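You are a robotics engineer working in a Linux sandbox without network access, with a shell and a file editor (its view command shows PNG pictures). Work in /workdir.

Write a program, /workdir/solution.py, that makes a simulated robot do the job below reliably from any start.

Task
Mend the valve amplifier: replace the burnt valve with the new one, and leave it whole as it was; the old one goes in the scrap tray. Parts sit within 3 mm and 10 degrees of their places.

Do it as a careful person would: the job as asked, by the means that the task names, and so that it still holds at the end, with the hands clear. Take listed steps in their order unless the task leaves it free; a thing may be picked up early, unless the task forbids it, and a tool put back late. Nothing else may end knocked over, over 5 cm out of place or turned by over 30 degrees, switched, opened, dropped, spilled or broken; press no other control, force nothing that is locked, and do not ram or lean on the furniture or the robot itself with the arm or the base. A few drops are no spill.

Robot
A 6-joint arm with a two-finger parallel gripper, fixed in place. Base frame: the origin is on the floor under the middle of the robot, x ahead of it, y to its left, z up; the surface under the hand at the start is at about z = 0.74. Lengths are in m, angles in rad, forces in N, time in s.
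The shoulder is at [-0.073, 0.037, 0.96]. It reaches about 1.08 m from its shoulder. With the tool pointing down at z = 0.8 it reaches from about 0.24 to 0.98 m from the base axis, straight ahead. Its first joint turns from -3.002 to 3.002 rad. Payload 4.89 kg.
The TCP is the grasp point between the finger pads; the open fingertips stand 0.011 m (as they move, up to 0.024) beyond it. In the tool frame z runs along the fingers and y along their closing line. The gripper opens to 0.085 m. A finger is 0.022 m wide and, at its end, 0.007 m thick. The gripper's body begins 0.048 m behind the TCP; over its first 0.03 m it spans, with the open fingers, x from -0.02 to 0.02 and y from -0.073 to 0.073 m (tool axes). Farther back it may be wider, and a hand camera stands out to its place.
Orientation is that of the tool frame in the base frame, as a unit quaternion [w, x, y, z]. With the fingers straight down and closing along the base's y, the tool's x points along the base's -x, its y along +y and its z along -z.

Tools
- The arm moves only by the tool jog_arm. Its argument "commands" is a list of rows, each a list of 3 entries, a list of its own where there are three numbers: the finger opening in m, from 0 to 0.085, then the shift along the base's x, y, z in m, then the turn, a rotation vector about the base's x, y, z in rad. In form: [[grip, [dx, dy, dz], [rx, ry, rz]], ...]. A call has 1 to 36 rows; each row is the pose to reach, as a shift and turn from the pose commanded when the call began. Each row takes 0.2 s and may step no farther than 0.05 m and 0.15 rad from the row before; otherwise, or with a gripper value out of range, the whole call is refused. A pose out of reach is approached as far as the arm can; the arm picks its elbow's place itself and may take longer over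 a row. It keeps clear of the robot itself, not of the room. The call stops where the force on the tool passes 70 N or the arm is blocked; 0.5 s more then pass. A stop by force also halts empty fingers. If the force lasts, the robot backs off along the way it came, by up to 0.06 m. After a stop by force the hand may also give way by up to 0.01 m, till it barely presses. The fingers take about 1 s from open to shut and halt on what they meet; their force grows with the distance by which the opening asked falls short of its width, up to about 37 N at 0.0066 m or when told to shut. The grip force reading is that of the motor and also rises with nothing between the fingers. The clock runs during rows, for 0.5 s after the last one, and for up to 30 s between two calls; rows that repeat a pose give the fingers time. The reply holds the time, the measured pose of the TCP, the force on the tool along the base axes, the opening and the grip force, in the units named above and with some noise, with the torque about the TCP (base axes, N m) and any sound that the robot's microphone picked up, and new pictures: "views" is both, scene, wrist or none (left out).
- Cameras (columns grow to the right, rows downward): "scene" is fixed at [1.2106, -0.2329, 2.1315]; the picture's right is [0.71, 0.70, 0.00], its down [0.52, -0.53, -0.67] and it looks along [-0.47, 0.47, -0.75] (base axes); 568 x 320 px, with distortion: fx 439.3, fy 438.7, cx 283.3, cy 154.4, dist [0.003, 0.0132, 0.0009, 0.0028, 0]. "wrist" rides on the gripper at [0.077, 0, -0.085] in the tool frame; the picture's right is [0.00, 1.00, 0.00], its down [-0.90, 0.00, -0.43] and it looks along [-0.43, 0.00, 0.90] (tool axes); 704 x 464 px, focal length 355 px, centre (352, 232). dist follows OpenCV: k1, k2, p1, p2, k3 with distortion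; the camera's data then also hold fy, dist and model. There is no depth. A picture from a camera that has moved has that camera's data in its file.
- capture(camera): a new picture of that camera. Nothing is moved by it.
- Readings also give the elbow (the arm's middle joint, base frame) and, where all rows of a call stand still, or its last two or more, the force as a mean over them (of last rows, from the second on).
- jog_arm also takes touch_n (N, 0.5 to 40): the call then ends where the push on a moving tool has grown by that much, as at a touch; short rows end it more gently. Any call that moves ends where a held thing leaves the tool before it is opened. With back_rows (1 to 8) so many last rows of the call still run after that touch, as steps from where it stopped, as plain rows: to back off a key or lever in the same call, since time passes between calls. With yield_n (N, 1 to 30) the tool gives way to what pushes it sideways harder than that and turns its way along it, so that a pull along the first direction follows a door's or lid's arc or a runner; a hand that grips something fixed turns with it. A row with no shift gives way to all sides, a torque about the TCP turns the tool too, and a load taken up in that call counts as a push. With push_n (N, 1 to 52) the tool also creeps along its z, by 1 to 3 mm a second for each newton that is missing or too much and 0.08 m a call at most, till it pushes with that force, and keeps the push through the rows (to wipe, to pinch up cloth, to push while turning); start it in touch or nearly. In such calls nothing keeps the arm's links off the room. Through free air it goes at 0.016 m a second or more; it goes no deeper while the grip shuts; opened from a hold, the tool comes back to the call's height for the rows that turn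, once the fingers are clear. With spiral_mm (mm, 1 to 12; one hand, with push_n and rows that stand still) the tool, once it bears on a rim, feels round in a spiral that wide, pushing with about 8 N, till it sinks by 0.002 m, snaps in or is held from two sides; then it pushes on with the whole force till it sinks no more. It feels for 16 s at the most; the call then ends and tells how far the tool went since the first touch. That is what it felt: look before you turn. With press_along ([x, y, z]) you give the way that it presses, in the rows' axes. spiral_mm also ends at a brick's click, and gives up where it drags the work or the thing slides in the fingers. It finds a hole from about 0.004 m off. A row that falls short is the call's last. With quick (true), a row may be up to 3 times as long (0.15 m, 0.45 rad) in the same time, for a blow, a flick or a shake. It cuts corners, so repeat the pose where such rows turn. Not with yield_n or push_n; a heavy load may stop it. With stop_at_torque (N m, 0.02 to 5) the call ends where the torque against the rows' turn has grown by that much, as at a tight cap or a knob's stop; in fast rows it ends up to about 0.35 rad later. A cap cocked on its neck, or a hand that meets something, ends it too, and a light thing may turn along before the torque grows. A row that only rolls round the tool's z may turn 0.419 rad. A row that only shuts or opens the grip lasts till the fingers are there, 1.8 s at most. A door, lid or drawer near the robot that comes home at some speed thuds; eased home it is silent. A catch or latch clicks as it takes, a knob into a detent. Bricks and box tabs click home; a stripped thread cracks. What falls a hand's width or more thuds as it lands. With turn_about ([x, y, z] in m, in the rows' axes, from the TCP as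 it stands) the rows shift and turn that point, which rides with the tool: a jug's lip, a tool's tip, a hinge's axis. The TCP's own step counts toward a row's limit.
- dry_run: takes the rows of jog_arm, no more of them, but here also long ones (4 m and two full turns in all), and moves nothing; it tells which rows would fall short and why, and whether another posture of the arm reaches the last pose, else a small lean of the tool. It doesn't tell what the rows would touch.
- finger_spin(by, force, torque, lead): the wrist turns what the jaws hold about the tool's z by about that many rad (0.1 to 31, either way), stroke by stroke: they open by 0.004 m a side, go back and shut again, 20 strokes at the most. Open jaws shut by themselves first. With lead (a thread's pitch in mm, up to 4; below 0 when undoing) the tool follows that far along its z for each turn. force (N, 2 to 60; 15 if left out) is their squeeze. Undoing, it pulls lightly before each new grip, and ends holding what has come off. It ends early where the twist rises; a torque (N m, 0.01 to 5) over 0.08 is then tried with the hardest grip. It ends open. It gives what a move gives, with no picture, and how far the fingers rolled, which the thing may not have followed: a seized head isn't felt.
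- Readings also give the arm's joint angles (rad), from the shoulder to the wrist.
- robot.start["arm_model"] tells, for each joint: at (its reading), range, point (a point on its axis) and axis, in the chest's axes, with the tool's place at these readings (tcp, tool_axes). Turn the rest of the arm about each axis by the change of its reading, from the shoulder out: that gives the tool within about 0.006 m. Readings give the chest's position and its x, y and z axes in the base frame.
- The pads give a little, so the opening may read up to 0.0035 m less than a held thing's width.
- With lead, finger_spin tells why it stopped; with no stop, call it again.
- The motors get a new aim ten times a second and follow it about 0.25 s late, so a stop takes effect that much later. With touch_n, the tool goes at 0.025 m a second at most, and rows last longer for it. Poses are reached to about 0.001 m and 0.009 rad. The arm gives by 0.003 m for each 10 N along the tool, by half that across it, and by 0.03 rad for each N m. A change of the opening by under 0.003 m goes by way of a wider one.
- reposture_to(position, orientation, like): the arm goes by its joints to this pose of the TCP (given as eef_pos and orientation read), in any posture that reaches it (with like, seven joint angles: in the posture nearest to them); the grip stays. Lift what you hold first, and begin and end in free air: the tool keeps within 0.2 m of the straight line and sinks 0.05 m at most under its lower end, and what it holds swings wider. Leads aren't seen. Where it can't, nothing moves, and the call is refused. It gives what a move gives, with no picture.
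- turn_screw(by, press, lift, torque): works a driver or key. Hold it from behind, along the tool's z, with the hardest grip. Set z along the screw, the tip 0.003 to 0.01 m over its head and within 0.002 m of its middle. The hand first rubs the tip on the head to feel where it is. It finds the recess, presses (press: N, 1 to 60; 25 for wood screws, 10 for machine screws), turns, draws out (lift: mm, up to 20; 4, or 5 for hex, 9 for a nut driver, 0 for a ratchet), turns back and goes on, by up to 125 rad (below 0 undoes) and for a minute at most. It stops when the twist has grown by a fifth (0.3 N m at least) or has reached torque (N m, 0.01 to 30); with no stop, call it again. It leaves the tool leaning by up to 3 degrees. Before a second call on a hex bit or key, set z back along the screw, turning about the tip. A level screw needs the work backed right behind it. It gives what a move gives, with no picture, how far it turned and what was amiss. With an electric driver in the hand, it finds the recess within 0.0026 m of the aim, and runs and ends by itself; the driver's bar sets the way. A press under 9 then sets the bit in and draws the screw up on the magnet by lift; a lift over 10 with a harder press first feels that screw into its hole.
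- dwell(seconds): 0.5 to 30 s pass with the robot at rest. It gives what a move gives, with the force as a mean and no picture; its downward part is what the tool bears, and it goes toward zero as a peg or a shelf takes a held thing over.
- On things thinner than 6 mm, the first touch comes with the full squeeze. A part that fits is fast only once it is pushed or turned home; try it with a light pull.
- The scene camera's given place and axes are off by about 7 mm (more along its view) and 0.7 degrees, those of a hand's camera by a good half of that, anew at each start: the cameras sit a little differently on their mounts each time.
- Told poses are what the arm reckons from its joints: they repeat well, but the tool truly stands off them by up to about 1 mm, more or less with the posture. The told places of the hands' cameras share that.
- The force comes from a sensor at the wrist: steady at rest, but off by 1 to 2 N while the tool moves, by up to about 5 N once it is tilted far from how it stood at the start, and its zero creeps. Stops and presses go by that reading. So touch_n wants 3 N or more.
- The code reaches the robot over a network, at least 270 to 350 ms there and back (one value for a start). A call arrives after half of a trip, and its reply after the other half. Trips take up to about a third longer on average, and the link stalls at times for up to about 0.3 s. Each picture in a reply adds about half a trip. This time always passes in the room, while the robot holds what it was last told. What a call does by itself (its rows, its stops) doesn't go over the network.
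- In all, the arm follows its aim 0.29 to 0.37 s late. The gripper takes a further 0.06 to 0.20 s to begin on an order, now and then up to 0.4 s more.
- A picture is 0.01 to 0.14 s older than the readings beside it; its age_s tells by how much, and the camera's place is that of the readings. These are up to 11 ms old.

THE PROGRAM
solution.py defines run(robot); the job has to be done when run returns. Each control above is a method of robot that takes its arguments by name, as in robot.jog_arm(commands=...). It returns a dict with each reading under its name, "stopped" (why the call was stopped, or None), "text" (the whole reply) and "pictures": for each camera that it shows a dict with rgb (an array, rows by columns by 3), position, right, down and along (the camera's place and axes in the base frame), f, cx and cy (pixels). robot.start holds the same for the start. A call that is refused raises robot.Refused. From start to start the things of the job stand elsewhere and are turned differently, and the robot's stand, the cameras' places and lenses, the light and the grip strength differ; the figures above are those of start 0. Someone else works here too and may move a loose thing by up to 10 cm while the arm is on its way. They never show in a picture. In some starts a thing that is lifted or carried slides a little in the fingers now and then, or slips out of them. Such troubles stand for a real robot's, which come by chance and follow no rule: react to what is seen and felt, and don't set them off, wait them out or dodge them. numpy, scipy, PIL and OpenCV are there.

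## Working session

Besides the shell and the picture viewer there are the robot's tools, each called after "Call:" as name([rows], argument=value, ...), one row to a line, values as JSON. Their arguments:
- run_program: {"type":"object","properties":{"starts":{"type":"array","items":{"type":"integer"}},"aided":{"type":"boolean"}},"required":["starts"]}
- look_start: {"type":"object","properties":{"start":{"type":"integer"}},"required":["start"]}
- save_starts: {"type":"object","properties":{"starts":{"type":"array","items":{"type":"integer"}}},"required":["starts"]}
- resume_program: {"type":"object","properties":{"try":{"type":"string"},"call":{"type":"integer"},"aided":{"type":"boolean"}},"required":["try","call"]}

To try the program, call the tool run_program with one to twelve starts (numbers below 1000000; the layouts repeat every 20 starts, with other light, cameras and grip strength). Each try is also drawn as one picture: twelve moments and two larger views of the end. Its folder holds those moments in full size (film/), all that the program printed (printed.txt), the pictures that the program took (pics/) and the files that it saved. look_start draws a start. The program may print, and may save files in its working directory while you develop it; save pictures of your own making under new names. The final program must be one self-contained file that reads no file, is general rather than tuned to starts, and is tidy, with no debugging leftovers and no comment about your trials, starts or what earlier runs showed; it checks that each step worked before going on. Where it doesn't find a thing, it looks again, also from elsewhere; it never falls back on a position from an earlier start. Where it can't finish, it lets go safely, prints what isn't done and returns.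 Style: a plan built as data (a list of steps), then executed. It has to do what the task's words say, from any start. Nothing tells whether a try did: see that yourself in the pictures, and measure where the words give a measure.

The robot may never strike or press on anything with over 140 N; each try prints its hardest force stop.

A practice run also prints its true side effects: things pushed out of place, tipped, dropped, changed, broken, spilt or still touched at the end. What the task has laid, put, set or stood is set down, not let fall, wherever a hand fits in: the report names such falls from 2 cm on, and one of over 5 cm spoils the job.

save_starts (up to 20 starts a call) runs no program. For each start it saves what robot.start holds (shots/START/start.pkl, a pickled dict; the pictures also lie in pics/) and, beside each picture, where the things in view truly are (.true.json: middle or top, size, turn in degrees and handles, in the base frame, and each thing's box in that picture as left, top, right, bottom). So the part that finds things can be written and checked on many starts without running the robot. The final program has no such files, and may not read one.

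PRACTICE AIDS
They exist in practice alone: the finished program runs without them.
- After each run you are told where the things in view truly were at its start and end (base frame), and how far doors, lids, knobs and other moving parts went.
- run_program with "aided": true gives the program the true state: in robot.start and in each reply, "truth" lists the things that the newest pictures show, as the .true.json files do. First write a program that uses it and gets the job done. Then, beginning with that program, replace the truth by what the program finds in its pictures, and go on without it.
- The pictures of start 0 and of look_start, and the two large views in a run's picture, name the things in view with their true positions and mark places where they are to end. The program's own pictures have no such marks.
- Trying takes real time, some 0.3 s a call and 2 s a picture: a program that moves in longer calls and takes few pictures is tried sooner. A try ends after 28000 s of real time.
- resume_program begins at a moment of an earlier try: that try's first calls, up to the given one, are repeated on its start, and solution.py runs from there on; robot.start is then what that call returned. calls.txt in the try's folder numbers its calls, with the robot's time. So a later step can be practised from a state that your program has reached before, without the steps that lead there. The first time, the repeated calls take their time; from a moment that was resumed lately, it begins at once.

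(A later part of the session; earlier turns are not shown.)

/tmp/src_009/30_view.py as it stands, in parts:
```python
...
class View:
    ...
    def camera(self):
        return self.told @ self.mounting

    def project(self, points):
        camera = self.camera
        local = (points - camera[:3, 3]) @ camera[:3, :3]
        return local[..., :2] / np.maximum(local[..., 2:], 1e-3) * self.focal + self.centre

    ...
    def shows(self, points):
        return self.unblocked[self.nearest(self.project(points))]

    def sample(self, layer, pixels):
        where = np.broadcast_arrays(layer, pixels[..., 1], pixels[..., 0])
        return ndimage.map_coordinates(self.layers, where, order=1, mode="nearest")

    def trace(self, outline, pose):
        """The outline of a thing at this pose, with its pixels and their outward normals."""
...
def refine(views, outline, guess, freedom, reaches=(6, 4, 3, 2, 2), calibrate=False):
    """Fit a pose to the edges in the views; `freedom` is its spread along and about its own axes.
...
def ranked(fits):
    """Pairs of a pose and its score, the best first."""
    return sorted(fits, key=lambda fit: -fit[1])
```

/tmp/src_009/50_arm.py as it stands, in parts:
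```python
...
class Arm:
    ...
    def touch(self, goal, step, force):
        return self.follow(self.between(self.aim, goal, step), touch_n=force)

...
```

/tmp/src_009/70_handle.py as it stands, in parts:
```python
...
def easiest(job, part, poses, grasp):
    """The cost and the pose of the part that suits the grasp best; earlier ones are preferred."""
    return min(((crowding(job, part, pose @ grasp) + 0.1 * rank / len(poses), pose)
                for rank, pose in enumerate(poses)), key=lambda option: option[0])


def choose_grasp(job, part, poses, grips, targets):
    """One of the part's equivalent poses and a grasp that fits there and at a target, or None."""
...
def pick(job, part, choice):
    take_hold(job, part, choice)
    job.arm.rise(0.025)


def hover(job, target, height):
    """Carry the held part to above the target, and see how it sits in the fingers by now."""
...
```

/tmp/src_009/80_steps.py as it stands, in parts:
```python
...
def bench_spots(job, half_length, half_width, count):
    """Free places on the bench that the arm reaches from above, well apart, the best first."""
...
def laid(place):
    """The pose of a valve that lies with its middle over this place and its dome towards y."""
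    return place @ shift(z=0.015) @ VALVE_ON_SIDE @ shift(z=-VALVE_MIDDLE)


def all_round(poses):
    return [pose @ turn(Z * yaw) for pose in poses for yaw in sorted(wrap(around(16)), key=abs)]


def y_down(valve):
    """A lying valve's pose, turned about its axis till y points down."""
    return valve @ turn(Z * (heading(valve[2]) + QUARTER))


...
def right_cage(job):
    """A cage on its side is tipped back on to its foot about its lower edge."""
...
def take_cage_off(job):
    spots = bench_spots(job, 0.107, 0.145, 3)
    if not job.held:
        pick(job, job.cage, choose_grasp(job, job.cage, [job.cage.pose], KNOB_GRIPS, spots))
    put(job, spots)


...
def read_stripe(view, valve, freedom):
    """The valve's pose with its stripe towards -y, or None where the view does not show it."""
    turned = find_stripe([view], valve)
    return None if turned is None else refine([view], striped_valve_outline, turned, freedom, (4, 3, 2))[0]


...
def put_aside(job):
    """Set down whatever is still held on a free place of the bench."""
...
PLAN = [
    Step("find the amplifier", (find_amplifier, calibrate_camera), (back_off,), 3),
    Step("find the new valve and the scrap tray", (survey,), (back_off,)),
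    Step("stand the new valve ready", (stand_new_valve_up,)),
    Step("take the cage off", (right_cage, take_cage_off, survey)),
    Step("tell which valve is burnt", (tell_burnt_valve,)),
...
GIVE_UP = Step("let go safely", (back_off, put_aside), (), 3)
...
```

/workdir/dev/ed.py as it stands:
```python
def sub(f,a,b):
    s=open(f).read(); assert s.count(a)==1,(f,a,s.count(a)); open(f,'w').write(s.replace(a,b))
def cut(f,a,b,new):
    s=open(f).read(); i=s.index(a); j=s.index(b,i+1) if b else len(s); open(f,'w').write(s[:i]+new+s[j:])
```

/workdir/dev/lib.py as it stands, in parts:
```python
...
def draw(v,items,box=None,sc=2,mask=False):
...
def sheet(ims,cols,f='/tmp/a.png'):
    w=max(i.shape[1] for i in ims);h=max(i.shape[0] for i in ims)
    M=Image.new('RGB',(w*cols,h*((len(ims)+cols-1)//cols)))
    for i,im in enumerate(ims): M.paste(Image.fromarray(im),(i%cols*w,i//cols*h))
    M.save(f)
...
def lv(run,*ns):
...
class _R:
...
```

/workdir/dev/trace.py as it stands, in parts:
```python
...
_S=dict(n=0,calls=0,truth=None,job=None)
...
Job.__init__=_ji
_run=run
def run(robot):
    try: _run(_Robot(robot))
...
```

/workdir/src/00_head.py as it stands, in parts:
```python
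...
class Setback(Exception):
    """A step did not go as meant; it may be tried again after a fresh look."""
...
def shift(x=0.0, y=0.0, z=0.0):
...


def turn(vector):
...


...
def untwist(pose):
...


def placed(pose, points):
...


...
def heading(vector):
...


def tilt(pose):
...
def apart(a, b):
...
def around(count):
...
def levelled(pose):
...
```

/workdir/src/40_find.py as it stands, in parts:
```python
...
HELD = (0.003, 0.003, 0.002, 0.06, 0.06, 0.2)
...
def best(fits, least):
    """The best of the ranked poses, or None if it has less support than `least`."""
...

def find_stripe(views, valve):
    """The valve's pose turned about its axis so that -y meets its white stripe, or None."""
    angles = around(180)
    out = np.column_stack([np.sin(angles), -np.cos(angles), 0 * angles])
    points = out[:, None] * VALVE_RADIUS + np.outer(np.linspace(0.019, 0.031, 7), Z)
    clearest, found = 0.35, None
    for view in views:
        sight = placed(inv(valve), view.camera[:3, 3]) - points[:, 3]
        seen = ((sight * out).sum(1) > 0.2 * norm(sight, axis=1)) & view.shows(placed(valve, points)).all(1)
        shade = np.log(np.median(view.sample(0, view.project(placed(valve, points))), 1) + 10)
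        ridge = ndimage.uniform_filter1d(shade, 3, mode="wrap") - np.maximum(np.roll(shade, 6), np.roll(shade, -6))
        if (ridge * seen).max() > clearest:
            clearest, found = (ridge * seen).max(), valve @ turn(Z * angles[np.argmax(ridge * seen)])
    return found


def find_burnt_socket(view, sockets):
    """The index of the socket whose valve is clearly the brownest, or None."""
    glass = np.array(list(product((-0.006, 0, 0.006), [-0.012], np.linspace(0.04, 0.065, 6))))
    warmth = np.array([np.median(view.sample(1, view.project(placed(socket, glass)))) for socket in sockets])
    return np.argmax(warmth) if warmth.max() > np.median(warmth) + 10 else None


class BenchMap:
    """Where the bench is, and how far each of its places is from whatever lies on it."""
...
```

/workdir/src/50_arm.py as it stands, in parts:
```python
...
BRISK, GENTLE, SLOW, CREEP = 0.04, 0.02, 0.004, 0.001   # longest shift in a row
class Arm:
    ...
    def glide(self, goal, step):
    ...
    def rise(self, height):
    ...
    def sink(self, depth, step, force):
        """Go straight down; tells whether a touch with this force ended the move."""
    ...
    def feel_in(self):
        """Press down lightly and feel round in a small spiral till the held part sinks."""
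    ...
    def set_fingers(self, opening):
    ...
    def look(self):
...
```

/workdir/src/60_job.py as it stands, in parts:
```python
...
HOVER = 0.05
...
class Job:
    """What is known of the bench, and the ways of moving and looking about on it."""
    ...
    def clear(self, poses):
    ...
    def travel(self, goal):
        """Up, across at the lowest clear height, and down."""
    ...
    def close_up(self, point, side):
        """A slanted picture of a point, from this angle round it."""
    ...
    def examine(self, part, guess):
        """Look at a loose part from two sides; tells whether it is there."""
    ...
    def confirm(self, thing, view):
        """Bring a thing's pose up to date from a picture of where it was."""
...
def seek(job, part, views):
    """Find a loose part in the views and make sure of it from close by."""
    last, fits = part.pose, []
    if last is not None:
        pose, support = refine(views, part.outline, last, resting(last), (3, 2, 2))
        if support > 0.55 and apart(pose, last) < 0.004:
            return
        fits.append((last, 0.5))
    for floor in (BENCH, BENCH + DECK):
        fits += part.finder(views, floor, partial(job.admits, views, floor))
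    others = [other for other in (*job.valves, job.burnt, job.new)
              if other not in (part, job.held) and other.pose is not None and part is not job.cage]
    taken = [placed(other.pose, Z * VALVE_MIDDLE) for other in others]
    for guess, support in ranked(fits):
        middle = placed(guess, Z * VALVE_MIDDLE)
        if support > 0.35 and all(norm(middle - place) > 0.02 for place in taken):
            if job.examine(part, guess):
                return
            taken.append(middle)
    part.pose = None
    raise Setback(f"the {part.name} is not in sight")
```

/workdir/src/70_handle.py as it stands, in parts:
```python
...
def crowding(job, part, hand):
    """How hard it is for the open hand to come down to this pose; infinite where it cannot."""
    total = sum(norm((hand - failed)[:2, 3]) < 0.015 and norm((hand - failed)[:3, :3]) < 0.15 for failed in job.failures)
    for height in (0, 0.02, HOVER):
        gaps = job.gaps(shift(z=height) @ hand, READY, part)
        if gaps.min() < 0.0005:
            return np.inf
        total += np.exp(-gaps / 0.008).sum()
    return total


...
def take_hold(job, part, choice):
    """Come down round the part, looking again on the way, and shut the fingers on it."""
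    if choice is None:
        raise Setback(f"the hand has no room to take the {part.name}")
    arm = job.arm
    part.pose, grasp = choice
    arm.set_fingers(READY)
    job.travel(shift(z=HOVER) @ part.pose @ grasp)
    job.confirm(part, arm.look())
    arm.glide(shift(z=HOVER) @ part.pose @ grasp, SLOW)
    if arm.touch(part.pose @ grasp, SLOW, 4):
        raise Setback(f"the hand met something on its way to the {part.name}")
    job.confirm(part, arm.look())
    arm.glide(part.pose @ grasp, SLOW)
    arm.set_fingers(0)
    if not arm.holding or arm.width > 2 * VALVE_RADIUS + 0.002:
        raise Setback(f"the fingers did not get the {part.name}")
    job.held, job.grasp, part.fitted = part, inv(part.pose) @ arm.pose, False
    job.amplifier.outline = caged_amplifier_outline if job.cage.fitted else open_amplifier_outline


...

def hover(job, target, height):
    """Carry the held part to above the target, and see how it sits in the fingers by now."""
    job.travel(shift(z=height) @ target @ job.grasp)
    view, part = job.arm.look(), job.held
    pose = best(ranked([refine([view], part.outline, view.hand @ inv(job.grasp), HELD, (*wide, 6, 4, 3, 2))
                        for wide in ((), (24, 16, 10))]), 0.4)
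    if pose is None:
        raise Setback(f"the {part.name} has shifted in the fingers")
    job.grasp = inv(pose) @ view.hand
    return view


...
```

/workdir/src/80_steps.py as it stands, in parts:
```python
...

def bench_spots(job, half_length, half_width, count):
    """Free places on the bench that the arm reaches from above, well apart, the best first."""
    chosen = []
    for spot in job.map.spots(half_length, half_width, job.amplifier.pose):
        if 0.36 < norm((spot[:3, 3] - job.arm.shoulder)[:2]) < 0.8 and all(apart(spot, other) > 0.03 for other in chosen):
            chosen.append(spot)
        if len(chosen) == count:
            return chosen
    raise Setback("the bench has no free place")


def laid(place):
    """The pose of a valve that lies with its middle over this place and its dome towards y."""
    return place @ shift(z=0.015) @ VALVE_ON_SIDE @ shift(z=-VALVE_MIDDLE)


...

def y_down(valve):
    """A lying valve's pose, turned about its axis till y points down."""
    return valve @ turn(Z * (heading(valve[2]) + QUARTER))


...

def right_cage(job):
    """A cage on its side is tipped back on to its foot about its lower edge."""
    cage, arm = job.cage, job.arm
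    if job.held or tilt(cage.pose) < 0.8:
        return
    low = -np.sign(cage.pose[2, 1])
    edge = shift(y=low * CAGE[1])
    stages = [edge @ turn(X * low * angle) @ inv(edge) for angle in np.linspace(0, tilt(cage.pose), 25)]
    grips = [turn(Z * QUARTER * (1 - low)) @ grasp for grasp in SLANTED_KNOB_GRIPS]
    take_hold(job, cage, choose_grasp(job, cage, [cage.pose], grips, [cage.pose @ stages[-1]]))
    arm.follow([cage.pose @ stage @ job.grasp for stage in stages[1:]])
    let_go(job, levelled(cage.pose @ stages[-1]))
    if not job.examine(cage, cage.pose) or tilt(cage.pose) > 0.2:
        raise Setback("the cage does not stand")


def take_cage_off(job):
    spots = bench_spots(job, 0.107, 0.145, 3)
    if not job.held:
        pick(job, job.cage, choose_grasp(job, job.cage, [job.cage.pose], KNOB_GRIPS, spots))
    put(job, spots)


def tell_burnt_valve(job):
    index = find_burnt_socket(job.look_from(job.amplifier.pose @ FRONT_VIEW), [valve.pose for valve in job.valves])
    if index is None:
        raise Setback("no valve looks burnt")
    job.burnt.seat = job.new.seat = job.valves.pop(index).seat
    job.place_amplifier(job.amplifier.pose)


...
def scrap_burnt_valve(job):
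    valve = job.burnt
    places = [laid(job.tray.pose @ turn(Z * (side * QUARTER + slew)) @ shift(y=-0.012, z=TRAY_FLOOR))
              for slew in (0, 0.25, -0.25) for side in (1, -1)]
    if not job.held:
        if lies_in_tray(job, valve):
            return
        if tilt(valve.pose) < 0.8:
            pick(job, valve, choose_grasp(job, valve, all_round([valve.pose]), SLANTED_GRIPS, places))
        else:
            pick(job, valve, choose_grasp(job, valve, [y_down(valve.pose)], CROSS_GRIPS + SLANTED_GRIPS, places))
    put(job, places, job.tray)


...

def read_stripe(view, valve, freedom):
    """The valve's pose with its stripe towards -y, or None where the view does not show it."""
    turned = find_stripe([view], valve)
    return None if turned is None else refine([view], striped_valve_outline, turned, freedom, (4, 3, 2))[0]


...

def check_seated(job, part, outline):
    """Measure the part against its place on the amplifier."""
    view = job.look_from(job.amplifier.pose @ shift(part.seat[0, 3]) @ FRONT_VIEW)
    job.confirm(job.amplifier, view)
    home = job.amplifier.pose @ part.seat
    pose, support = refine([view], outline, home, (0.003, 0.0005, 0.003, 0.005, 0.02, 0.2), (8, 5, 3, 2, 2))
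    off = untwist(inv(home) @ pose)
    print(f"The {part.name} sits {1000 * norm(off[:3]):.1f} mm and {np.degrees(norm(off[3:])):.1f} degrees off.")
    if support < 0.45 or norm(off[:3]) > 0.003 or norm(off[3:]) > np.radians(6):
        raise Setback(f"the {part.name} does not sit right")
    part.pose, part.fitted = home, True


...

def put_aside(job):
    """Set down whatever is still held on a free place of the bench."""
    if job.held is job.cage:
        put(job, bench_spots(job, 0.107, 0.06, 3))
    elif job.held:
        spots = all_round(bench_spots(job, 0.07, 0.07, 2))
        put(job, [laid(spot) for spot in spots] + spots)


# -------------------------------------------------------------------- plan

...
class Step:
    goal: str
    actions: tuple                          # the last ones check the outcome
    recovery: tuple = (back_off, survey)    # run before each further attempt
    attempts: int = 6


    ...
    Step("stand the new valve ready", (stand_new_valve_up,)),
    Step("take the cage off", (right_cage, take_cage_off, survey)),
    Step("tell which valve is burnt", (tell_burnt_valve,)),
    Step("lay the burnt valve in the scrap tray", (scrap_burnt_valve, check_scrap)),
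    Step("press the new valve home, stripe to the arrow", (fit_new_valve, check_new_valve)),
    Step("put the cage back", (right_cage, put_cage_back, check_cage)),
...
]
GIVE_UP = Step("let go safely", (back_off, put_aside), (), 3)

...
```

```bash
cd /workdir; cat > /tmp/e.py <<'E'
exec(open('/workdir/dev/ed.py').read())
A='/workdir/src/50_arm.py'; J='/workdir/src/60_job.py'; H='/workdir/src/70_handle.py'; S='/workdir/src/80_steps.py'; F='/workdir/src/40_find.py'
sub(J,'''            if job.examine(part, guess):
                return
            taken.append(middle)
    part.pose = None
''','''            turned_round = part is job.cage and guess[:3, 0] @ last[:3, 0] < 0
            if job.examine(part, guess @ turn(Z * np.pi * turned_round)):
                return
            taken.append(middle)
    part.pose = last
''')
sub(H,'''    if arm.touch(part.pose @ grasp, SLOW, 4):''','''    if arm.sink(HOVER, SLOW, 4):''')
cut(H,'def hover(',None,'''def regauge(job, view):
    """Measure how the held part sits in the fingers by now; tells whether the view showed it."""
    expected = view.hand @ inv(job.grasp)
    pose = best([refine([view], job.held.outline, expected, HELD)], 0.6)
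    if pose is None:
        swung = [view.hand @ turn(Y * swing) @ inv(job.grasp) @ turn(Z * roll)
                 for swing in (0, 0.1, -0.1, 0.2, -0.2) for roll in (0, 0.1, -0.1)]
        pose = best(ranked([refine([view], job.held.outline, guess, HELD, (12, 8, 5, 3, 2)) for guess in swung]), 0.4)
    if pose is not None:
        job.grasp = inv(pose) @ view.hand
    return pose is not None


def offset(job, target):
    """Where the foot of the held part is, seen from the target."""
    return (job.arm.pose @ inv(job.grasp) - target)[:3, 3]


def approach(job, target, height):
    """Line the held part up with the target below it and come down to this height over it."""
    arm, goal = job.arm, target @ job.grasp
    arm.glide(shift(z=(arm.aim - goal)[2, 3]) @ goal, SLOW)
    if arm.sink(offset(job, target)[2] - height, SLOW, 4):
        raise Setback(f"something is in the way of the {job.held.name}")


def insert(job, target):
    """Lower the held part into its hole or on to its pins; if it meets a rim, feel for them."""
    arm = job.arm
    approach(job, target, 0.02)
    arm.glide(shift(*(0.017 * Z - offset(job, target))) @ arm.aim, SLOW)
    arm.heard = ""
    arm.sink(0.023, CREEP, 5)
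    if "snap" not in arm.heard and offset(job, target)[2] > 0.0025:
        arm.feel_in()
    if "snap" not in arm.heard and offset(job, target)[2] > 0.004:
        raise Setback(f"the {job.held.name} does not go in")


def let_go(job, pose):
    job.held.pose, job.held = pose, None
    job.arm.set_fingers(READY)
    job.arm.rise(HOVER)


def put(job, targets, base=None):
    """Set the held part down at the easiest target; one on a `base` follows that as it is seen."""
    cost, target = easiest(job, job.held, targets, job.grasp)
    if cost == np.inf:
        raise Setback(f"the hand has no room to put the {job.held.name} down")
    job.travel(shift(z=0.06 if base else 0.03) @ target @ job.grasp)
    view = job.arm.look()
    regauge(job, view)
    if base:
        on_base = inv(base.pose) @ target
        job.confirm(base, view)
        target = base.pose @ on_base
    if base is job.stand:
        insert(job, target)
    else:
        approach(job, target, 0.008)
        if not job.arm.sink(0.018, CREEP, 3):
            raise Setback(f"nothing bears the {job.held.name}")
    let_go(job, target)


def press_home(job, sight, gauge):
    """Line the held part up with its seat, by pictures from the height `sight` and from close by, and snap it in."""
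    arm, part = job.arm, job.held
    job.travel(shift(z=sight) @ job.amplifier.pose @ part.seat @ job.grasp)
    for close in (False, True):
        if close:
            approach(job, job.amplifier.pose @ part.seat, 0.028)
        view = arm.look()
        if not gauge(job, view):
            raise Setback(f"the {part.name} has shifted in the fingers")
        job.confirm(job.amplifier, view)
    insert(job, job.amplifier.pose @ part.seat)
    arm.sink(0.008, CREEP, 12)
    if "snap" not in arm.heard:
        raise Setback(f"the {part.name} has not snapped in")
    let_go(job, job.amplifier.pose @ part.seat)


''')
cut(S,'def bench_spots(','def laid(','''def bench_spots(job, half_length, half_width):
    """A few free places on the bench that the arm reaches from above, well apart, the best first."""
    chosen = []
    for spot in job.map.spots(half_length, half_width, job.amplifier.pose):
        reach = norm((spot[:3, 3] - job.arm.shoulder)[:2])
        if len(chosen) < 3 and 0.36 < reach < 0.8 and all(apart(spot, other) > 0.03 for other in chosen):
            chosen.append(spot)
    if not chosen:
        raise Setback("the bench has no free place")
    return chosen


''')
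cut(S,'def y_down(','def right_cage(','''def rolled(valve):
    """A lying valve's poses, turned about its axis till y points down or nearly so."""
    return [valve @ turn(Z * (heading(valve[2]) + QUARTER + lean)) for lean in (0, 0.1, -0.1, 0.2, -0.2, 0.3, -0.3)]


def stand_new_valve_up(job):
    """A lying valve goes into the stand; out of a tight corner it is first laid in the open."""
    valve = job.new
    for _ in range(4):
        if not job.held and tilt(valve.pose) < 0.2:
            return
        spots = all_round(bench_spots(job, 0.05, 0.05))
        ways = [(SLANTED_GRIPS, spots, None), (CROSS_GRIPS, [laid(spot) for spot in spots], None)]
        if job.stand.pose is not None:
            ways.insert(0, (SLANTED_GRIPS, all_round([job.stand.pose @ shift(z=STAND[2] - SPIGOT)]), job.stand))
        for grips, targets, base in ways:
            choice = None if job.held else choose_grasp(job, valve, rolled(valve.pose), grips, targets)
            if choice:
                pick(job, valve, choice)
            if job.held and easiest(job, valve, targets, job.grasp)[0] < np.inf:
                put(job, targets, base)
                break
        else:
            raise Setback("the hand has no room to stand the new valve up")
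        if not job.examine(valve, valve.pose):
            raise Setback("the new valve has not stayed where it was put")
    raise Setback("the new valve does not stay upright")


''')
sub(H,'''    total = sum(norm((hand - failed)[:2, 3]) < 0.015 and norm((hand - failed)[:3, :3]) < 0.15 for failed in job.failures)
''','''    if hand[2, 2] > -0.15:
        return np.inf
    total = sum(norm((hand - failed)[:2, 3]) < 0.015 and norm((hand - failed)[:3, :3]) < 0.15
                for failed in job.failures)
''')
cut(S,'def take_cage_off(','def tell_burnt','''def take_cage_off(job):
    """The cage is to stand on the bench, well away from the amplifier."""
    cage = job.cage
    if job.held or apart(cage.pose, job.amplifier.pose) < 0.32 or apart(cage.pose, job.new.pose) < 0.14:
        spots = bench_spots(job, 0.107, 0.03)
        if not job.held:
            pick(job, cage, choose_grasp(job, cage, [cage.pose], KNOB_GRIPS, spots))
        put(job, spots)
        job.confirm(cage, job.arm.look())


''')
sub(S,'[y_down(valve.pose)], CROSS_GRIPS + SLANTED_GRIPS','rolled(valve.pose), CROSS_GRIPS + SLANTED_GRIPS')
cut(S,'def read_stripe(','def check_seated','''def read_stripe(view, valve):
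    """The valve's pose with its stripe towards -y, or None where the view does not show it."""
    turned = find_stripe(view, valve)
    return None if turned is None else refine([view], striped_valve_outline, turned, HELD, (4, 3, 2))[0]


def regauge_by_stripe(job, view):
    striped = read_stripe(view, view.hand @ inv(job.grasp)) if regauge(job, view) else None
    if striped is not None:
        job.grasp = inv(striped) @ view.hand
    return striped is not None


def fit_new_valve(job):
    """The valve is taken from above with its stripe towards the camera."""
    valve = job.new
    for side in (0.9, -0.6, -2.1, 2.4, 0.15, 1.65, -1.35):
        view = job.close_up(placed(valve.pose, Z * COLLAR), side)
        striped = read_stripe(view, valve.pose)
        if striped is not None:
            break
        job.confirm(valve, view)
    else:
        raise Setback("the new valve's stripe is not in sight")
    valve.pose = levelled(valve.pose @ turn(Z * untwist(inv(valve.pose) @ striped)[5]))
    pick(job, valve, choose_grasp(job, valve, [valve.pose], TOP_GRIPS, [job.amplifier.pose @ valve.seat]))
    press_home(job, HOVER, regauge_by_stripe)


def put_cage_back(job):
    cage = job.cage
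    pick(job, cage, choose_grasp(job, cage, [cage.pose], KNOB_GRIPS, [job.amplifier.pose @ cage.seat]))
    press_home(job, 0.1, regauge)


''')
cut(S,'def put_aside(','# -------------------------------------------------------------------- plan','''def park_cage(job):
    """In the hand the cage hides most of the bench."""
    if job.held is job.cage:
        put(job, bench_spots(job, 0.107, 0.03))


def lay_valve_down(job):
    if job.held:
        spots = all_round(bench_spots(job, 0.05, 0.05))
        put(job, [laid(spot) for spot in spots] + spots)


''')
sub(S,'''    recovery: tuple = (back_off, survey)    # run before each further attempt''','''    recovery: tuple = (back_off, park_cage, survey)     # run before each further attempt''')
sub(S,'''    actions: tuple                          # the last''','''    actions: tuple                                      # the last''')
sub(S,'(right_cage, take_cage_off, survey)','(right_cage, take_cage_off)')
sub(S,'(fit_new_valve, check_new_valve)','(stand_new_valve_up, fit_new_valve, check_new_valve)')
sub(S,'(back_off, put_aside)','(back_off, park_cage, lay_valve_down)')
sub(S,'''    if job.held or apart(cage.pose, job.amplifier.pose) < 0.32 or apart(cage.pose, job.new.pose) < 0.14:
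        spots = bench_spots(job, 0.107, 0.03)
        if not job.held:
            pick(job, cage, choose_grasp(job, cage, [cage.pose], KNOB_GRIPS, spots))
        put(job, spots)
''','''    if apart(cage.pose, job.amplifier.pose) < 0.32 or apart(cage.pose, job.new.pose) < 0.14:
        pick(job, cage, choose_grasp(job, cage, [cage.pose], KNOB_GRIPS, bench_spots(job, 0.107, 0.03)))
        park_cage(job)
''')
sub(S,'    if job.held or tilt(cage.pose) < 0.8:','    if tilt(cage.pose) < 0.8:')
cut(F,'def find_stripe(','def find_burnt_socket','''def find_stripe(view, valve):
    """The valve's pose turned about its axis so that -y meets its white stripe, or None."""
    angles = around(180)
    out = np.column_stack([np.sin(angles), -np.cos(angles), 0 * angles])
    points = out[:, None] * VALVE_RADIUS + np.outer(np.linspace(0.019, 0.031, 7), Z)
    sight = placed(inv(valve), view.camera[:3, 3]) - points[:, 3]
    seen = ((sight * out).sum(1) > 0.2 * norm(sight, axis=1)) & view.shows(placed(valve, points)).all(1)
    shade = np.log(np.median(view.sample(0, view.project(placed(valve, points))), 1) + 10)
    beside = np.maximum(np.roll(shade, 6), np.roll(shade, -6))
    ridge = (ndimage.uniform_filter1d(shade, 3, mode="wrap") - beside) * seen
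    return valve @ turn(Z * angles[np.argmax(ridge)]) if ridge.max() > 0.35 else None


''')
T='/workdir/dev/trace.py'
s=open(T).read()
s=s.replace('''_run=run
''','''def _snap(f):
    def g(job):
        r=job.arm.robot; job.arm.robot=None; m=job.map; job.map=None
        st=dict(things={k:[(t.pose,t.seat,t.fitted) for t in (v if isinstance(v,list) else [v])] for k,v in vars(job).items() if k in('amplifier','cage','valves','burnt','new','tray','stand','leaflet')},
            held=job.held and job.held.name,grasp=job.grasp,failures=job.failures,aim=job.arm.aim,opening=job.arm.opening,mount=job.arm.mounting,action=f.__name__,step=_S.get('step'),
            map=m and dict(middle=m.middle,rim=m.rim,room=m.room.astype('f2'),g0=m.grid[0,0]))
        job.arm.robot=r; job.map=m
        if _S.get('snapped')!=_S['calls']: _pk.dump(st,open(f"s{_S['calls']:03d}.pkl",'wb'))
        _S['snapped']=_S['calls']
        print(' >',f.__name__,_S['calls'])
        return f(job)
    g.__name__=f.__name__
    return g
for _s in PLAN+[GIVE_UP]: _s.actions=tuple(map(_snap,_s.actions)); _s.recovery=tuple(map(_snap,_s.recovery))
_co=carry_out
def carry_out(job,step):
    _S['step']=step.goal
    return _co(job,step)
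_run=run
''')
open(T,'w').write(s)
E
python3 /tmp/e.py; cat > dev/resume.py <<'E'
# usage: resume.py RUN CALL [extra.py]: builds solution.py that goes on from that state
import sys,pickle,zlib,base64,os
b=base64.b64encode(zlib.compress(open(f'/workdir/runs/{sys.argv[1]}/s{int(sys.argv[2]):03d}.pkl','rb').read())).decode()
open('/tmp/res.py','w').write(f'''
import zlib as _z,base64 as _b
_st=_pk.loads(_z.decompress(_b.b64decode("{b}")))
_S['calls']={int(sys.argv[2])}
_ji0=Job.__init__
def _ji2(job,r):
    _ji0(job,r)
    job.valves=job.valves[:len(_st['things']['valves'])]
    for k,l in _st['things'].items():
        v=getattr(job,k)
        for t,x in zip(v if isinstance(v,list) else [v],l): t.pose,t.seat,t.fitted=x
    job.held=next((t for t in job.things if t.name==_st['held']),None); job.grasp=_st['grasp']; job.failures=_st['failures']
    job.arm.aim=_st['aim']; job.arm.opening=_st['opening']; job.arm.mounting[:]=_st['mount']
    job.amplifier.outline=caged_amplifier_outline if job.cage.fitted else open_amplifier_outline
    if _st['map']:
        m=job.map=BenchMap.__new__(BenchMap); d=_st['map']; m.middle=d['middle']; m.rim=d['rim']; m.room=d['room'].astype(float)
        s=np.arange(len(m.room))*m.CELL; m.grid=d['g0']+s[:,None,None]*X+s[:,None]*Y
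Job.__init__=_ji2
PLAN[:]=PLAN[[s.goal for s in PLAN].index(_st['step']):]
_p=PLAN[0]; _all=_p.recovery+_p.actions; _names=[a.__name__ for a in _all]; _first=list(_all[_names.index(_st['action']):]); _acts=_p.actions
def _go(job):
    todo=list(_first) or _acts; _first.clear()
    for a in todo: a(job)
_p.actions=(_go,)
''')
os.system('sh /workdir/dev/mk.sh dev/trace.py /tmp/res.py '+' '.join(sys.argv[3:]))
E
cat > dev/sum.sh <<'E'
for d in /workdir/runs/$1_*; do echo "== $(basename $d) $(wc -l < $d/calls.txt)"; grep -v '^ \|True call' $d/printed.txt | cut -c1-170; done
E
sh dev/mk.sh dev/trace.py
```

```text
1433 solution.py
```

Call:
run_program(starts=[15,16,4,1], aided=true)

```text
start 15: the program ran to its end; ended at 437 s after 190 calls; force stops 0; side effects: va cage is still touched; picture: runs/011_start15/film.png
truly, at the start (base frame, m): valve middle [0.472, 0.52, 0.832], turned 0.0 degrees; valve middle [0.53, 0.52, 0.832], turned 0.0 degrees; valve middle [0.373, 0.591, 0.756], turned 154.0 degrees; valve cage middle [0.53, 0.52, 0.854], turned 0.0 degrees; burnt valve middle [0.588, 0.52, 0.832], turned 0.0 degrees; scrap top [0.68, 0.38, 0.744], turned 0.0 degrees; amplifier chassis middle [0.53, 0.553, 0.799], turned 0.0 degrees; valve stand middle [0.312, 0.507, 0.752], turned -25.0 degrees; leaflet middle [0.477, 0.767, 0.873], turned -3.0 degrees; scrap tray middle [0.68, 0.38, 0.756], turned 0.0 degrees
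truly, at the end (base frame, m): valve middle [0.472, 0.52, 0.832], turned 0.0 degrees; valve middle [0.53, 0.52, 0.832], turned 0.0 degrees; valve middle [0.588, 0.52, 0.832], turned 0.0 degrees; valve cage middle [0.39, 0.391, 0.8], turned 0.0 degrees; burnt valve middle [0.668, 0.378, 0.759], turned -87.0 degrees; scrap top [0.68, 0.38, 0.744], turned 0.0 degrees; valve stand middle [0.311, 0.507, 0.752], turned -25.0 degrees; amplifier chassis middle [0.53, 0.553, 0.799], turned 0.0 degrees; scrap tray middle [0.68, 0.38, 0.756], turned 0.0 degrees; leaflet middle [0.477, 0.767, 0.873], turned -3.0 degrees; orange power lead middle [0.11, 0.702, 0.742]

start 16: the program ran to its end; ended at 391 s after 160 calls; force stops 0; side effects: none; picture: runs/011_start16/film.png
truly, at the start (base frame, m): valve middle [0.522, 0.67, 0.832], turned 0.0 degrees; valve middle [0.58, 0.67, 0.832], turned 0.0 degrees; valve middle [0.283, 0.6, 0.786], turned -38.0 degrees; valve cage middle [0.58, 0.67, 0.854], turned 0.0 degrees; burnt valve middle [0.638, 0.67, 0.832], turned 0.0 degrees; scrap top [0.59, 0.523, 0.744], turned -96.0 degrees; blue power lead middle [0.09, 0.822, 0.742]; orange power lead middle [0.16, 0.852, 0.742]; green power plug middle [0.037, 0.88, 0.745], turned 0.0 degrees; valve stand middle [0.41, 0.54, 0.752], turned 0.0 degrees; blue power plug middle [0.073, 0.94, 0.745], turned 0.0 degrees; blue power plug middle [0.107, 0.94, 0.745], turned 0.0 degrees
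truly, at the end (base frame, m): valve middle [0.522, 0.67, 0.832], turned 0.0 degrees; valve middle [0.58, 0.67, 0.832], turned 0.0 degrees; valve middle [0.638, 0.67, 0.832], turned 0.0 degrees; valve cage middle [0.58, 0.67, 0.854], turned 0.0 degrees; burnt valve middle [0.599, 0.534, 0.759], turned -178.0 degrees; scrap top [0.59, 0.523, 0.744], turned -96.0 degrees; scrap tray middle [0.59, 0.523, 0.756], turned -96.0 degrees; amplifier chassis middle [0.58, 0.703, 0.799], turned 0.0 degrees; valve stand middle [0.41, 0.539, 0.752], turned 0.0 degrees

start 4: the program ran to its end; ended at 394 s after 166 calls; force stops 0; side effects: none; picture: runs/011_start4/film.png
truly, at the start (base frame, m): valve middle [0.422, 0.62, 0.832], turned 0.0 degrees; valve middle [0.48, 0.62, 0.832], turned 0.0 degrees; valve middle [0.442, 0.53, 0.755], turned -70.0 degrees; valve cage middle [0.48, 0.62, 0.854], turned 0.0 degrees; burnt valve middle [0.538, 0.62, 0.832], turned 0.0 degrees; scrap top [0.63, 0.48, 0.744], turned 0.0 degrees; valve stand middle [0.384, 0.474, 0.752], turned -8.0 degrees; amplifier chassis middle [0.48, 0.654, 0.799], turned 0.0 degrees
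truly, at the end (base frame, m): valve middle [0.422, 0.62, 0.832], turned 0.0 degrees; valve middle [0.48, 0.62, 0.832], turned 0.0 degrees; valve middle [0.538, 0.62, 0.832], turned 0.0 degrees; valve cage middle [0.48, 0.62, 0.854], turned 0.0 degrees; burnt valve middle [0.618, 0.471, 0.759], turned -87.0 degrees; scrap top [0.63, 0.48, 0.744], turned 0.0 degrees; valve stand middle [0.382, 0.472, 0.752], turned -9.0 degrees; scrap tray middle [0.63, 0.48, 0.756], turned 0.0 degrees; amplifier chassis middle [0.48, 0.653, 0.799], turned 0.0 degrees

start 1: the program ran to its end; ended at 418 s after 163 calls; force stops 0; side effects: va cage is still touched; picture: runs/011_start1/film.png
truly, at the start (base frame, m): valve middle [0.372, 0.47, 0.832], turned 0.0 degrees; valve middle [0.43, 0.47, 0.832], turned 0.0 degrees; valve middle [0.379, 0.292, 0.755], turned 49.0 degrees; valve cage middle [0.43, 0.47, 0.854], turned 0.0 degrees; burnt valve middle [0.488, 0.47, 0.832], turned 0.0 degrees; scrap top [0.58, 0.33, 0.744], turned 0.0 degrees; valve stand middle [0.292, 0.349, 0.752], turned 32.0 degrees; orange power lead middle [0.01, 0.652, 0.742]; amplifier chassis middle [0.43, 0.504, 0.799], turned 0.0 degrees
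truly, at the end (base frame, m): valve middle [0.372, 0.47, 0.832], turned 0.0 degrees; valve middle [0.43, 0.47, 0.832], turned 0.0 degrees; valve middle [0.488, 0.47, 0.832], turned 1.0 degrees; valve cage middle [0.031, 0.368, 0.907], turned 0.0 degrees; burnt valve middle [0.569, 0.32, 0.759], turned -87.0 degrees; scrap top [0.58, 0.33, 0.744], turned 0.0 degrees; valve stand middle [0.29, 0.349, 0.752], turned 32.0 degrees; blue power lead middle [-0.06, 0.622, 0.742]; orange power lead middle [0.01, 0.652, 0.742]; green power plug middle [-0.114, 0.68, 0.745], turned 0.0 degrees; blue power plug middle [-0.043, 0.74, 0.745], turned 0.0 degrees
```

```bash
cd /workdir; sh dev/sum.sh 011
```

```text
== 011_start1 163
Setback (find the new valve and the scrap tray): the arm fell short of its aim.
Setback (stand the new valve ready): the arm has no clear way.
Setback (take the cage off): the arm fell short of its aim.
The new valve sits 0.6 mm and 0.7 degrees off.
Setback (put the cage back): the arm fell short of its aim.
Setback (put the cage back): the arm fell short of its aim.
Setback (put the cage back): the arm fell short of its aim.
Setback (put the cage back): the arm fell short of its aim.
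Setback (put the cage back): the arm fell short of its aim.
Setback (put the cage back): the arm fell short of its aim.
STEP put the cage back False call 160
Setback (let go safely): the arm fell short of its aim.
Setback (let go safely): the arm fell short of its aim.
Setback (let go safely): the arm fell short of its aim.
STEP let go safely False call 163
Not done: put the cage back; take the hand away.
== 011_start15 190
solution.py:1403: UserWarning: Gimbal lock detected. Setting third angle to zero since it is not possible to uniquely determine all angles.
The new valve sits 0.8 mm and 0.2 degrees off.
Setback (put the cage back): something is in the way of the cage.
Setback (put the cage back): something is in the way of the cage.
Setback (put the cage back): something is in the way of the cage.
Setback (put the cage back): something is in the way of the cage.
Setback (put the cage back): something is in the way of the cage.
Setback (put the cage back): something is in the way of the cage.
STEP put the cage back False call 178
Setback (let go safely): something is in the way of the cage.
Setback (let go safely): something is in the way of the cage.
Setback (let go safely): something is in the way of the cage.
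STEP let go safely False call 190
Not done: put the cage back; take the hand away.
== 011_start16 160
Setback (press the new valve home, stripe to the arrow): the arm has no clear way.
The new valve sits 0.7 mm and 0.1 degrees off.
The cage sits 0.3 mm and 0.1 degrees off.
Done.
== 011_start4 166
The new valve sits 0.4 mm and 0.2 degrees off.
The cage sits 0.5 mm and 0.2 degrees off.
Done.
```

```bash
cd /workdir; grep -B3 'Setback' runs/011_start1/printed.txt | cut -c1-150 | head -32; echo; grep -B5 'Setback' runs/011_start16/printed.txt | cut -c1-150; echo;  sed -n '/> put_cage_back/,$p' runs/011_start15/printed.txt | cut -c1-150 | head -36
```

```text
  search valve 12 [([485.7, 446.4, 796.0], 0.48), ([485.8, 446.5, 796.0], 0.48)] 0.2
  search valve 420 [([531.6, 445.2, 812.5], 0.55), ([497.4, 445.2, 812.5], 0.54)] 1.5
   jog 19 t 51.3 24  [51.4, 366.8, 1078.3, 72.2, -6.2, 0.1] w 0.0852 0.0 F [1.0, 0.0, 0.8]  
Setback (find the new valve and the scrap tray): the arm fell short of its aim.
--
   jog 44 t 125.3 3  [297.4, 338.4, 827.3, 122.2, 40.7, -0.5] w 0.0283 28.8 F [-0.14, -0.09, 7.38]  stopped in row 3: it sank and bears agai
   jog 45 t 126.9 1  [297.4, 338.4, 827.3, 122.2, 40.7, -0.7] w 0.0424 0.1 F [-0.37, 0.18, 0.74]  
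   jog 46 t 130.4 13  [297.2, 338.3, 877.2, 122.2, 40.7, -0.7] w 0.0424 0.1 F [0.6, 0.0, 0.2]  
Setback (stand the new valve ready): the arm has no clear way.
--
   jog 62 t 166.9 13  [430.7, 468.9, 1025.6, 89.9, 0.0, -0.2] w 0.022 28.8 F [-0.7, 0.4, -2.4]  
   jog 63 t 172.7 24  [100.3, 386.5, 1025.6, 89.9, 0.0, -0.2] w 0.022 28.7 F [0.1, -0.5, -2.5]  
   jog 64 t 173.8 9  [89.7, 383.7, 1025.7, 89.9, 0.0, -0.2] w 0.022 29.3 F [0.6, 0.2, -1.9]  
Setback (take the cage off): the arm fell short of its aim.
--
   jog 153 t 401.6 1  [31.3, 367.5, 864.7, 89.7, 0.3, 0.0] w 0.022 28.7 F [0.57, -0.06, 1.41]  
   jog 154 t 404.0 7  [31.2, 367.2, 890.1, 89.7, 0.2, 0.0] w 0.022 28.9 F [0.3, -0.1, -2.3]  
   jog 155 t 407.7 19  [31.5, 367.4, 973.8, 89.7, 0.2, 0.0] w 0.022 28.8 F [0.2, -0.4, -2.0]  
Setback (put the cage back): the arm fell short of its aim.
 > back_off 155
   jog 156 t 409.0 8  [31.5, 367.4, 973.8, 89.7, 0.2, 0.0] w 0.022 28.6 F [0.1, -0.4, -1.9]  
Setback (put the cage back): the arm fell short of its aim.
 > back_off 156
   jog 157 t 410.2 8  [31.5, 367.4, 973.8, 89.7, 0.2, 0.0] w 0.022 29.0 F [0.1, -0.5, -2.1]  
Setback (put the cage back): the arm fell short of its aim.
 > back_off 157
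   jog 158 t 411.4 8  [31.5, 367.4, 973.8, 89.7, 0.2, 0.0] w 0.022 28.9 F [0.2, -0.8, -1.7]  
Setback (put the cage back): the arm fell short of its aim.
 > back_off 158
   jog 159 t 412.6 8  [31.5, 367.4, 973.8, 89.7, 0.2, 0.0] w 0.022 28.5 F [0.1, -0.8, -2.0]  
Setback (put the cage back): the arm fell short of its aim.
 > back_off 159

  fit confirm valve 0.65 [282.0, 599.2, 739.9, 0.0, -0.0, -37.8] d [-0.2, 0.2, -0.1, 0.0, 0.0, 0.4]
  fit confirm valve 0.65 [282.0, 599.2, 739.9, 0.0, -0.0, -37.8] d [-0.2, 0.2, -0.1, 0.0, 0.0, 0.4]
   jog 83 t 213.4 1  [281.2, 599.0, 819.0, 52.1, 0.1, -0.1] w 0.0423 0.0 F [-0.7, -0.4, 1.3]  
   jog 84 t 215.1 1  [281.1, 599.0, 819.1, 52.1, 0.1, -0.1] w 0.0287 28.4 F [-0.61, -0.6, 1.14]  
   jog 85 t 217.5 7  [281.3, 599.3, 843.5, 52.1, 0.1, -0.1] w 0.0287 27.6 F [-0.8, -0.5, 0.2]  
Setback (press the new valve home, stripe to the arrow): the arm has no clear way.

 > put_cage_back 145
  choose cage ([432.3, 379.4, 864.3, 89.8, -0.0, 0.1], [-0.0, -0.0, 124.5, 90.0, 0.0, 0.0]) 0.0
   jog 146 t 352.1 8  [432.4, 379.4, 914.1, 90.0, 0.3, 0.0] w 0.0416 0.1 F [1.0, 0.5, -0.1]  
   pic 147 
  fit confirm cage 0.9 [431.8, 379.3, 739.8, -0.0, 0.1, -0.1] d [-0.3, -0.0, -0.0, 0.0, 0.0, 0.1]
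  fit confirm cage 0.9 [431.8, 379.3, 739.8, -0.0, 0.1, -0.1] d [-0.3, -0.0, -0.0, 0.0, 0.0, 0.1]
   jog 148 t 353.8 1  [432.3, 379.3, 914.3, 90.0, 0.2, 0.1] w 0.0416 0.0 F [0.5, 0.2, 0.0]  
   jog 149 t 357.3 13 4 [431.7, 379.1, 864.2, 90.0, 0.2, 0.1] w 0.0416 0.2 F [0.1, 0.2, 0.4]  
   pic 150 
  fit confirm cage 0.93 [431.8, 379.5, 739.7, 0.0, 0.1, -0.1] d [-0.1, 0.1, -0.0, 0.0, 0.0, -0.0]
  fit confirm cage 0.93 [431.8, 379.5, 739.7, 0.0, 0.1, -0.1] d [-0.1, 0.1, -0.0, 0.0, 0.0, -0.0]
   jog 151 t 359.1 1  [431.6, 379.1, 864.2, 90.0, 0.2, 0.1] w 0.0416 0.1 F [0.3, 0.3, 0.3]  
   jog 152 t 361.0 1  [431.6, 379.0, 864.2, 90.0, 0.2, 0.1] w 0.022 23.9 F [-0.2, 0.09, 0.76]  
   jog 153 t 363.4 7  [431.7, 379.5, 888.8, 90.0, 0.2, 0.1] w 0.0212 23.8 F [0.4, -0.1, -3.4]  
   jog 154 t 368.1 18  [431.5, 379.5, 999.3, 90.0, 0.2, 0.1] w 0.0212 23.9 F [0.3, 0.1, -3.0]  
   jog 155 t 371.9 14  [530.3, 519.5, 1020.5, 90.0, 0.2, 0.1] w 0.0212 24.1 F [0.0, 0.2, -3.2]  
   pic 156 valve cage [0.53, 0.519, 0.945] 0.0 0
  fit regauge cage 0.36 [531.5, 519.4, 897.0, 0.1, 0.1, -0.0] d [0.1, -0.3, 1.2, 0.1, -0.0, 0.1]
  fit regauge cage 0.3 [531.1, 520.3, 894.8, 2.8, 0.1, 0.0] d [-0.3, 0.6, -1.0, 2.8, -0.0, 0.2]
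  fit regauge cage 0.27 [532.5, 518.7, 895.6, 1.4, -1.0, 1.6] d [1.0, -1.1, -0.1, 1.3, -1.2, -3.9]
  fit regauge cage 0.3 [528.6, 519.7, 893.3, 0.8, 1.2, -3.3] d [-2.8, -0.2, -2.4, 0.7, 1.1, 2.6]
  fit regauge cage 0.31 [529.0, 510.2, 892.7, -3.0, 1.2, 0.5] d [-2.4, 3.3, -3.3, 2.7, 1.1, 0.7]
  fit regauge cage 0.32 [526.7, 511.5, 895.7, -1.4, 2.5, 3.9] d [-4.3, 4.8, -0.2, 4.4, 1.9, -1.6]
  fit regauge cage 0.24 [532.9, 509.5, 896.4, -3.3, -1.5, -5.2] d [1.2, 2.4, 0.3, 2.4, -1.3, 0.6]
  fit regauge cage 0.33 [530.9, 530.8, 896.4, 8.2, 1.0, 1.4] d [-0.5, -1.3, 0.1, 2.4, 0.9, 1.6]
  fit regauge cage 0.29 [532.6, 530.6, 894.6, 6.2, -0.0, 4.6] d [0.9, -1.7, -1.7, 0.4, 0.0, -1.0]
  fit regauge cage 0.21 [530.0, 529.7, 896.6, 5.8, 0.9, -4.5] d [-1.2, -2.4, 0.4, 0.0, 0.5, 1.3]
  fit regauge cage 0.47 [531.5, 495.2, 902.0, -9.5, 0.3, 0.0] d [0.0, -0.5, 3.9, 1.9, 0.1, 0.2]
  fit regauge cage 0.46 [531.1, 495.2, 901.6, -9.6, 0.0, -0.1] d [-0.4, -0.3, 3.4, 1.8, -0.2, -5.7]
  fit regauge cage 0.43 [533.8, 495.3, 901.0, -9.6, -0.3, -0.0] d [2.3, 0.1, 2.9, 1.9, -0.4, 5.8]
  fit regauge cage 0.18 [531.8, 544.2, 898.6, 13.0, 0.1, 0.4] d [0.3, -0.1, 0.2, 1.5, 0.0, 0.6]
  fit regauge cage 0.22 [531.1, 544.6, 897.4, 12.6, 0.1, 8.0] d [-0.4, 0.0, -1.0, 1.2, 0.7, 2.4]
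  fit regauge cage 0.17 [531.7, 543.6, 899.4, 13.0, 1.0, -6.5] d [0.3, -0.5, 1.2, 1.5, 0.3, -0.6]
  fit confirm open_amplifier 0.86 [531.3, 519.5, 739.9, 0.0, 0.0, -0.1] d [-0.1, -0.4, 0.0, 0.0, 0.0, 0.0]
  fit confirm open_amplifier 0.86 [531.3, 519.5, 739.9, 0.0, 0.0, -0.1] d [-0.1, -0.4, 0.0, 0.0, 0.0, 0.0]
   jog 157 t 373.8 2  [530.1, 523.8, 1020.8, 90.0, 9.7, 0.0] w 0.0212 24.3 F [0.1, 0.1, -3.0]  
```

```bash
cd /workdir; grep -h -A1 'pic.*cage' runs/011_*/printed.txt | grep -B1 regauge | cut -c1-130 | grep -v '^--' | paste - - | cut -c1-170; cat > /tmp/t.py <<'E'
exec(open('/workdir/dev/lib.py').read())
print(_R(0).start['arm_model'])
ims=[]
for n in(156,150,147):
    v,=lv('011_start15',n); p=v.hand@inv(v.D['grasp']) if n==156 else v.poses['cage']
    v.raw=np.clip(255*(v.raw/255)**0.6,0,255).astype(np.uint8)
    ims.append(draw(v,[(cage_outline,p)],sc=1))
    if n==156: ims.append(v.raw)
sheet(ims,2)
E
python3 /tmp/t.py
```

```text
   pic 66 valve cage [0.031, 0.369, 0.828] 0.0 0	  fit regauge cage 0.89 [32.0, 368.8, 770.8, 0.0, -0.0, -0.0] d [-0.0, 1.4, 0.2, 0.1, -0.0, 0.1]
   pic 79 valve cage [0.43, 0.38, 0.828] 0.0 0	  fit regauge cage 0.9 [431.2, 379.4, 769.8, -0.2, 0.2, -0.1] d [-1.1, -0.1, -0.1, -0.2, 0.1, 0.0]
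   pic 156 valve cage [0.53, 0.519, 0.945] 0.0 0	  fit regauge cage 0.36 [531.5, 519.4, 897.0, 0.1, 0.1, -0.0] d [0.1, -0.3, 1.2, 0.1, -0.0, 0.1]
   pic 161 valve cage [0.43, 0.395, 0.815] 0.0 8	  fit regauge cage 0.27 [429.9, 380.8, 768.9, 0.8, 0.6, 0.3] d [-1.9, 1.0, -0.6, 0.7, 0.5, 0.3]
   pic 165 valve cage [0.391, 0.394, 0.815] 0.0 8	  fit regauge cage 0.3 [389.1, 378.7, 768.7, -0.2, 1.1, 1.0] d [-3.2, -0.2, -0.9, -0.3, 1.0, 0.9]
   pic 169 valve cage [0.35, 0.394, 0.815] 0.0 7	  fit regauge cage 0.29 [350.9, 377.9, 769.3, -0.3, 0.4, 0.1] d [-0.6, -1.5, -0.3, -0.4, 0.2, 0.1]
   pic 173 valve cage [0.43, 0.393, 0.815] 0.0 7	  fit regauge cage 0.28 [430.9, 378.8, 768.0, -0.7, 0.8, 0.6] d [-1.0, -0.4, -2.0, -0.8, 0.6, 0.6]
   pic 177 valve cage [0.391, 0.392, 0.815] 0.0 6	  fit regauge cage 0.29 [391.8, 378.3, 768.3, -0.3, 0.1, -0.3] d [-0.5, -0.8, -1.7, -0.4, 0.0, -0.3]
   pic 181 valve cage [0.35, 0.392, 0.815] 0.0 5	  fit regauge cage 0.29 [350.9, 377.8, 768.2, -0.8, 0.3, -0.1] d [-0.8, -1.5, -2.0, -0.8, 0.1, -0.1]
   pic 185 valve cage [0.43, 0.391, 0.815] 0.0 5	  fit regauge cage 0.31 [430.8, 378.5, 766.2, -0.8, 0.4, 0.1] d [-1.1, -1.0, -3.0, -0.9, 0.3, 0.0]
   pic 189 valve cage [0.39, 0.391, 0.815] 0.0 4	  fit regauge cage 0.32 [390.7, 378.0, 767.0, -1.1, 0.5, 0.1] d [-1.5, -1.7, -3.1, -1.2, 0.4, 0.1]
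   pic 36 valve cage [0.001, 0.61, 0.829] 0.0 0	  fit regauge cage 0.93 [0.1, 608.7, 770.9, 0.0, -0.1, -0.0] d [0.9, 1.2, 0.3, 0.0, -0.3, -0.0]
   pic 146 valve cage [0.58, 0.67, 0.954] 0.0 0	  fit regauge cage 0.94 [579.0, 669.1, 896.1, 0.2, 0.1, -0.0] d [0.5, 1.0, 0.2, 0.1, -0.0, -0.0]
   pic 149 valve cage [0.58, 0.67, 0.882] 0.0 0	  fit regauge cage 0.96 [579.0, 668.6, 823.4, 0.2, 0.0, -0.0] d [-0.0, -0.0, -0.0, -0.0, -0.0, -0.0]
   pic 78 valve cage [0.14, 0.54, 0.828] 0.0 1	  fit regauge cage 0.95 [141.2, 538.8, 770.1, -0.4, -0.6, -0.1] d [-0.1, -0.6, 0.4, -0.3, -0.5, 0.0]
   pic 152 valve cage [0.481, 0.62, 0.954] 0.0 0	  fit regauge cage 0.93 [480.7, 619.1, 895.7, -0.2, -0.0, -0.2] d [-0.5, -0.2, 0.3, -0.1, 0.0, 0.0]
   pic 155 valve cage [0.481, 0.62, 0.882] 0.0 0	  fit regauge cage 0.94 [481.3, 618.8, 823.5, -0.2, -0.0, -0.1] d [-0.0, -0.1, -0.0, -0.0, 0.0, 0.0]
{'at': [1.29713, 0.1117, 0.0, 1.51041, 1.62246, 1.57062, 1.2973], 'range': [[-2.96706, 2.96706], [-1.65806, 1.95477], [0.0, 0.0], [0.03491, 2.86234], [-1.15192, 4.76475], [-2.96706, 2.96706], [-3.05433, 3.05433]], 'point': [[0.06, 0.0, 0.0], [-0.0729, 0.0373, 0.0], [-0.0729, 0.0373, 0.0], [0.0661, 0.0475, 0.4224], [0.1719, 0.4244, 0.4022], [0.0496, 0.4587, 0.4022], [0.0766, 0.555, 0.3022]], 'axis': [[0.0, 0.0, 1.0], [-0.9628, 0.2703, 0.0], [0.0, 0.0, 0.0], [-0.9628, 0.2703, 0.0], [0.9628, -0.2703, 0.0], [-0.2703, -0.9628, -0.0002], [-0.0001, 0.0002, -1.0]], 'slides': [False, False, False, False, False, False, False], 'tcp': [0.0766, 0.5551, 0.1602], 'tool_axes': [[-1.0, 0.0001, 0.0001], [0.0001, 1.0, 0.0002], [-0.0001, 0.0002, -1.0]]}
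```

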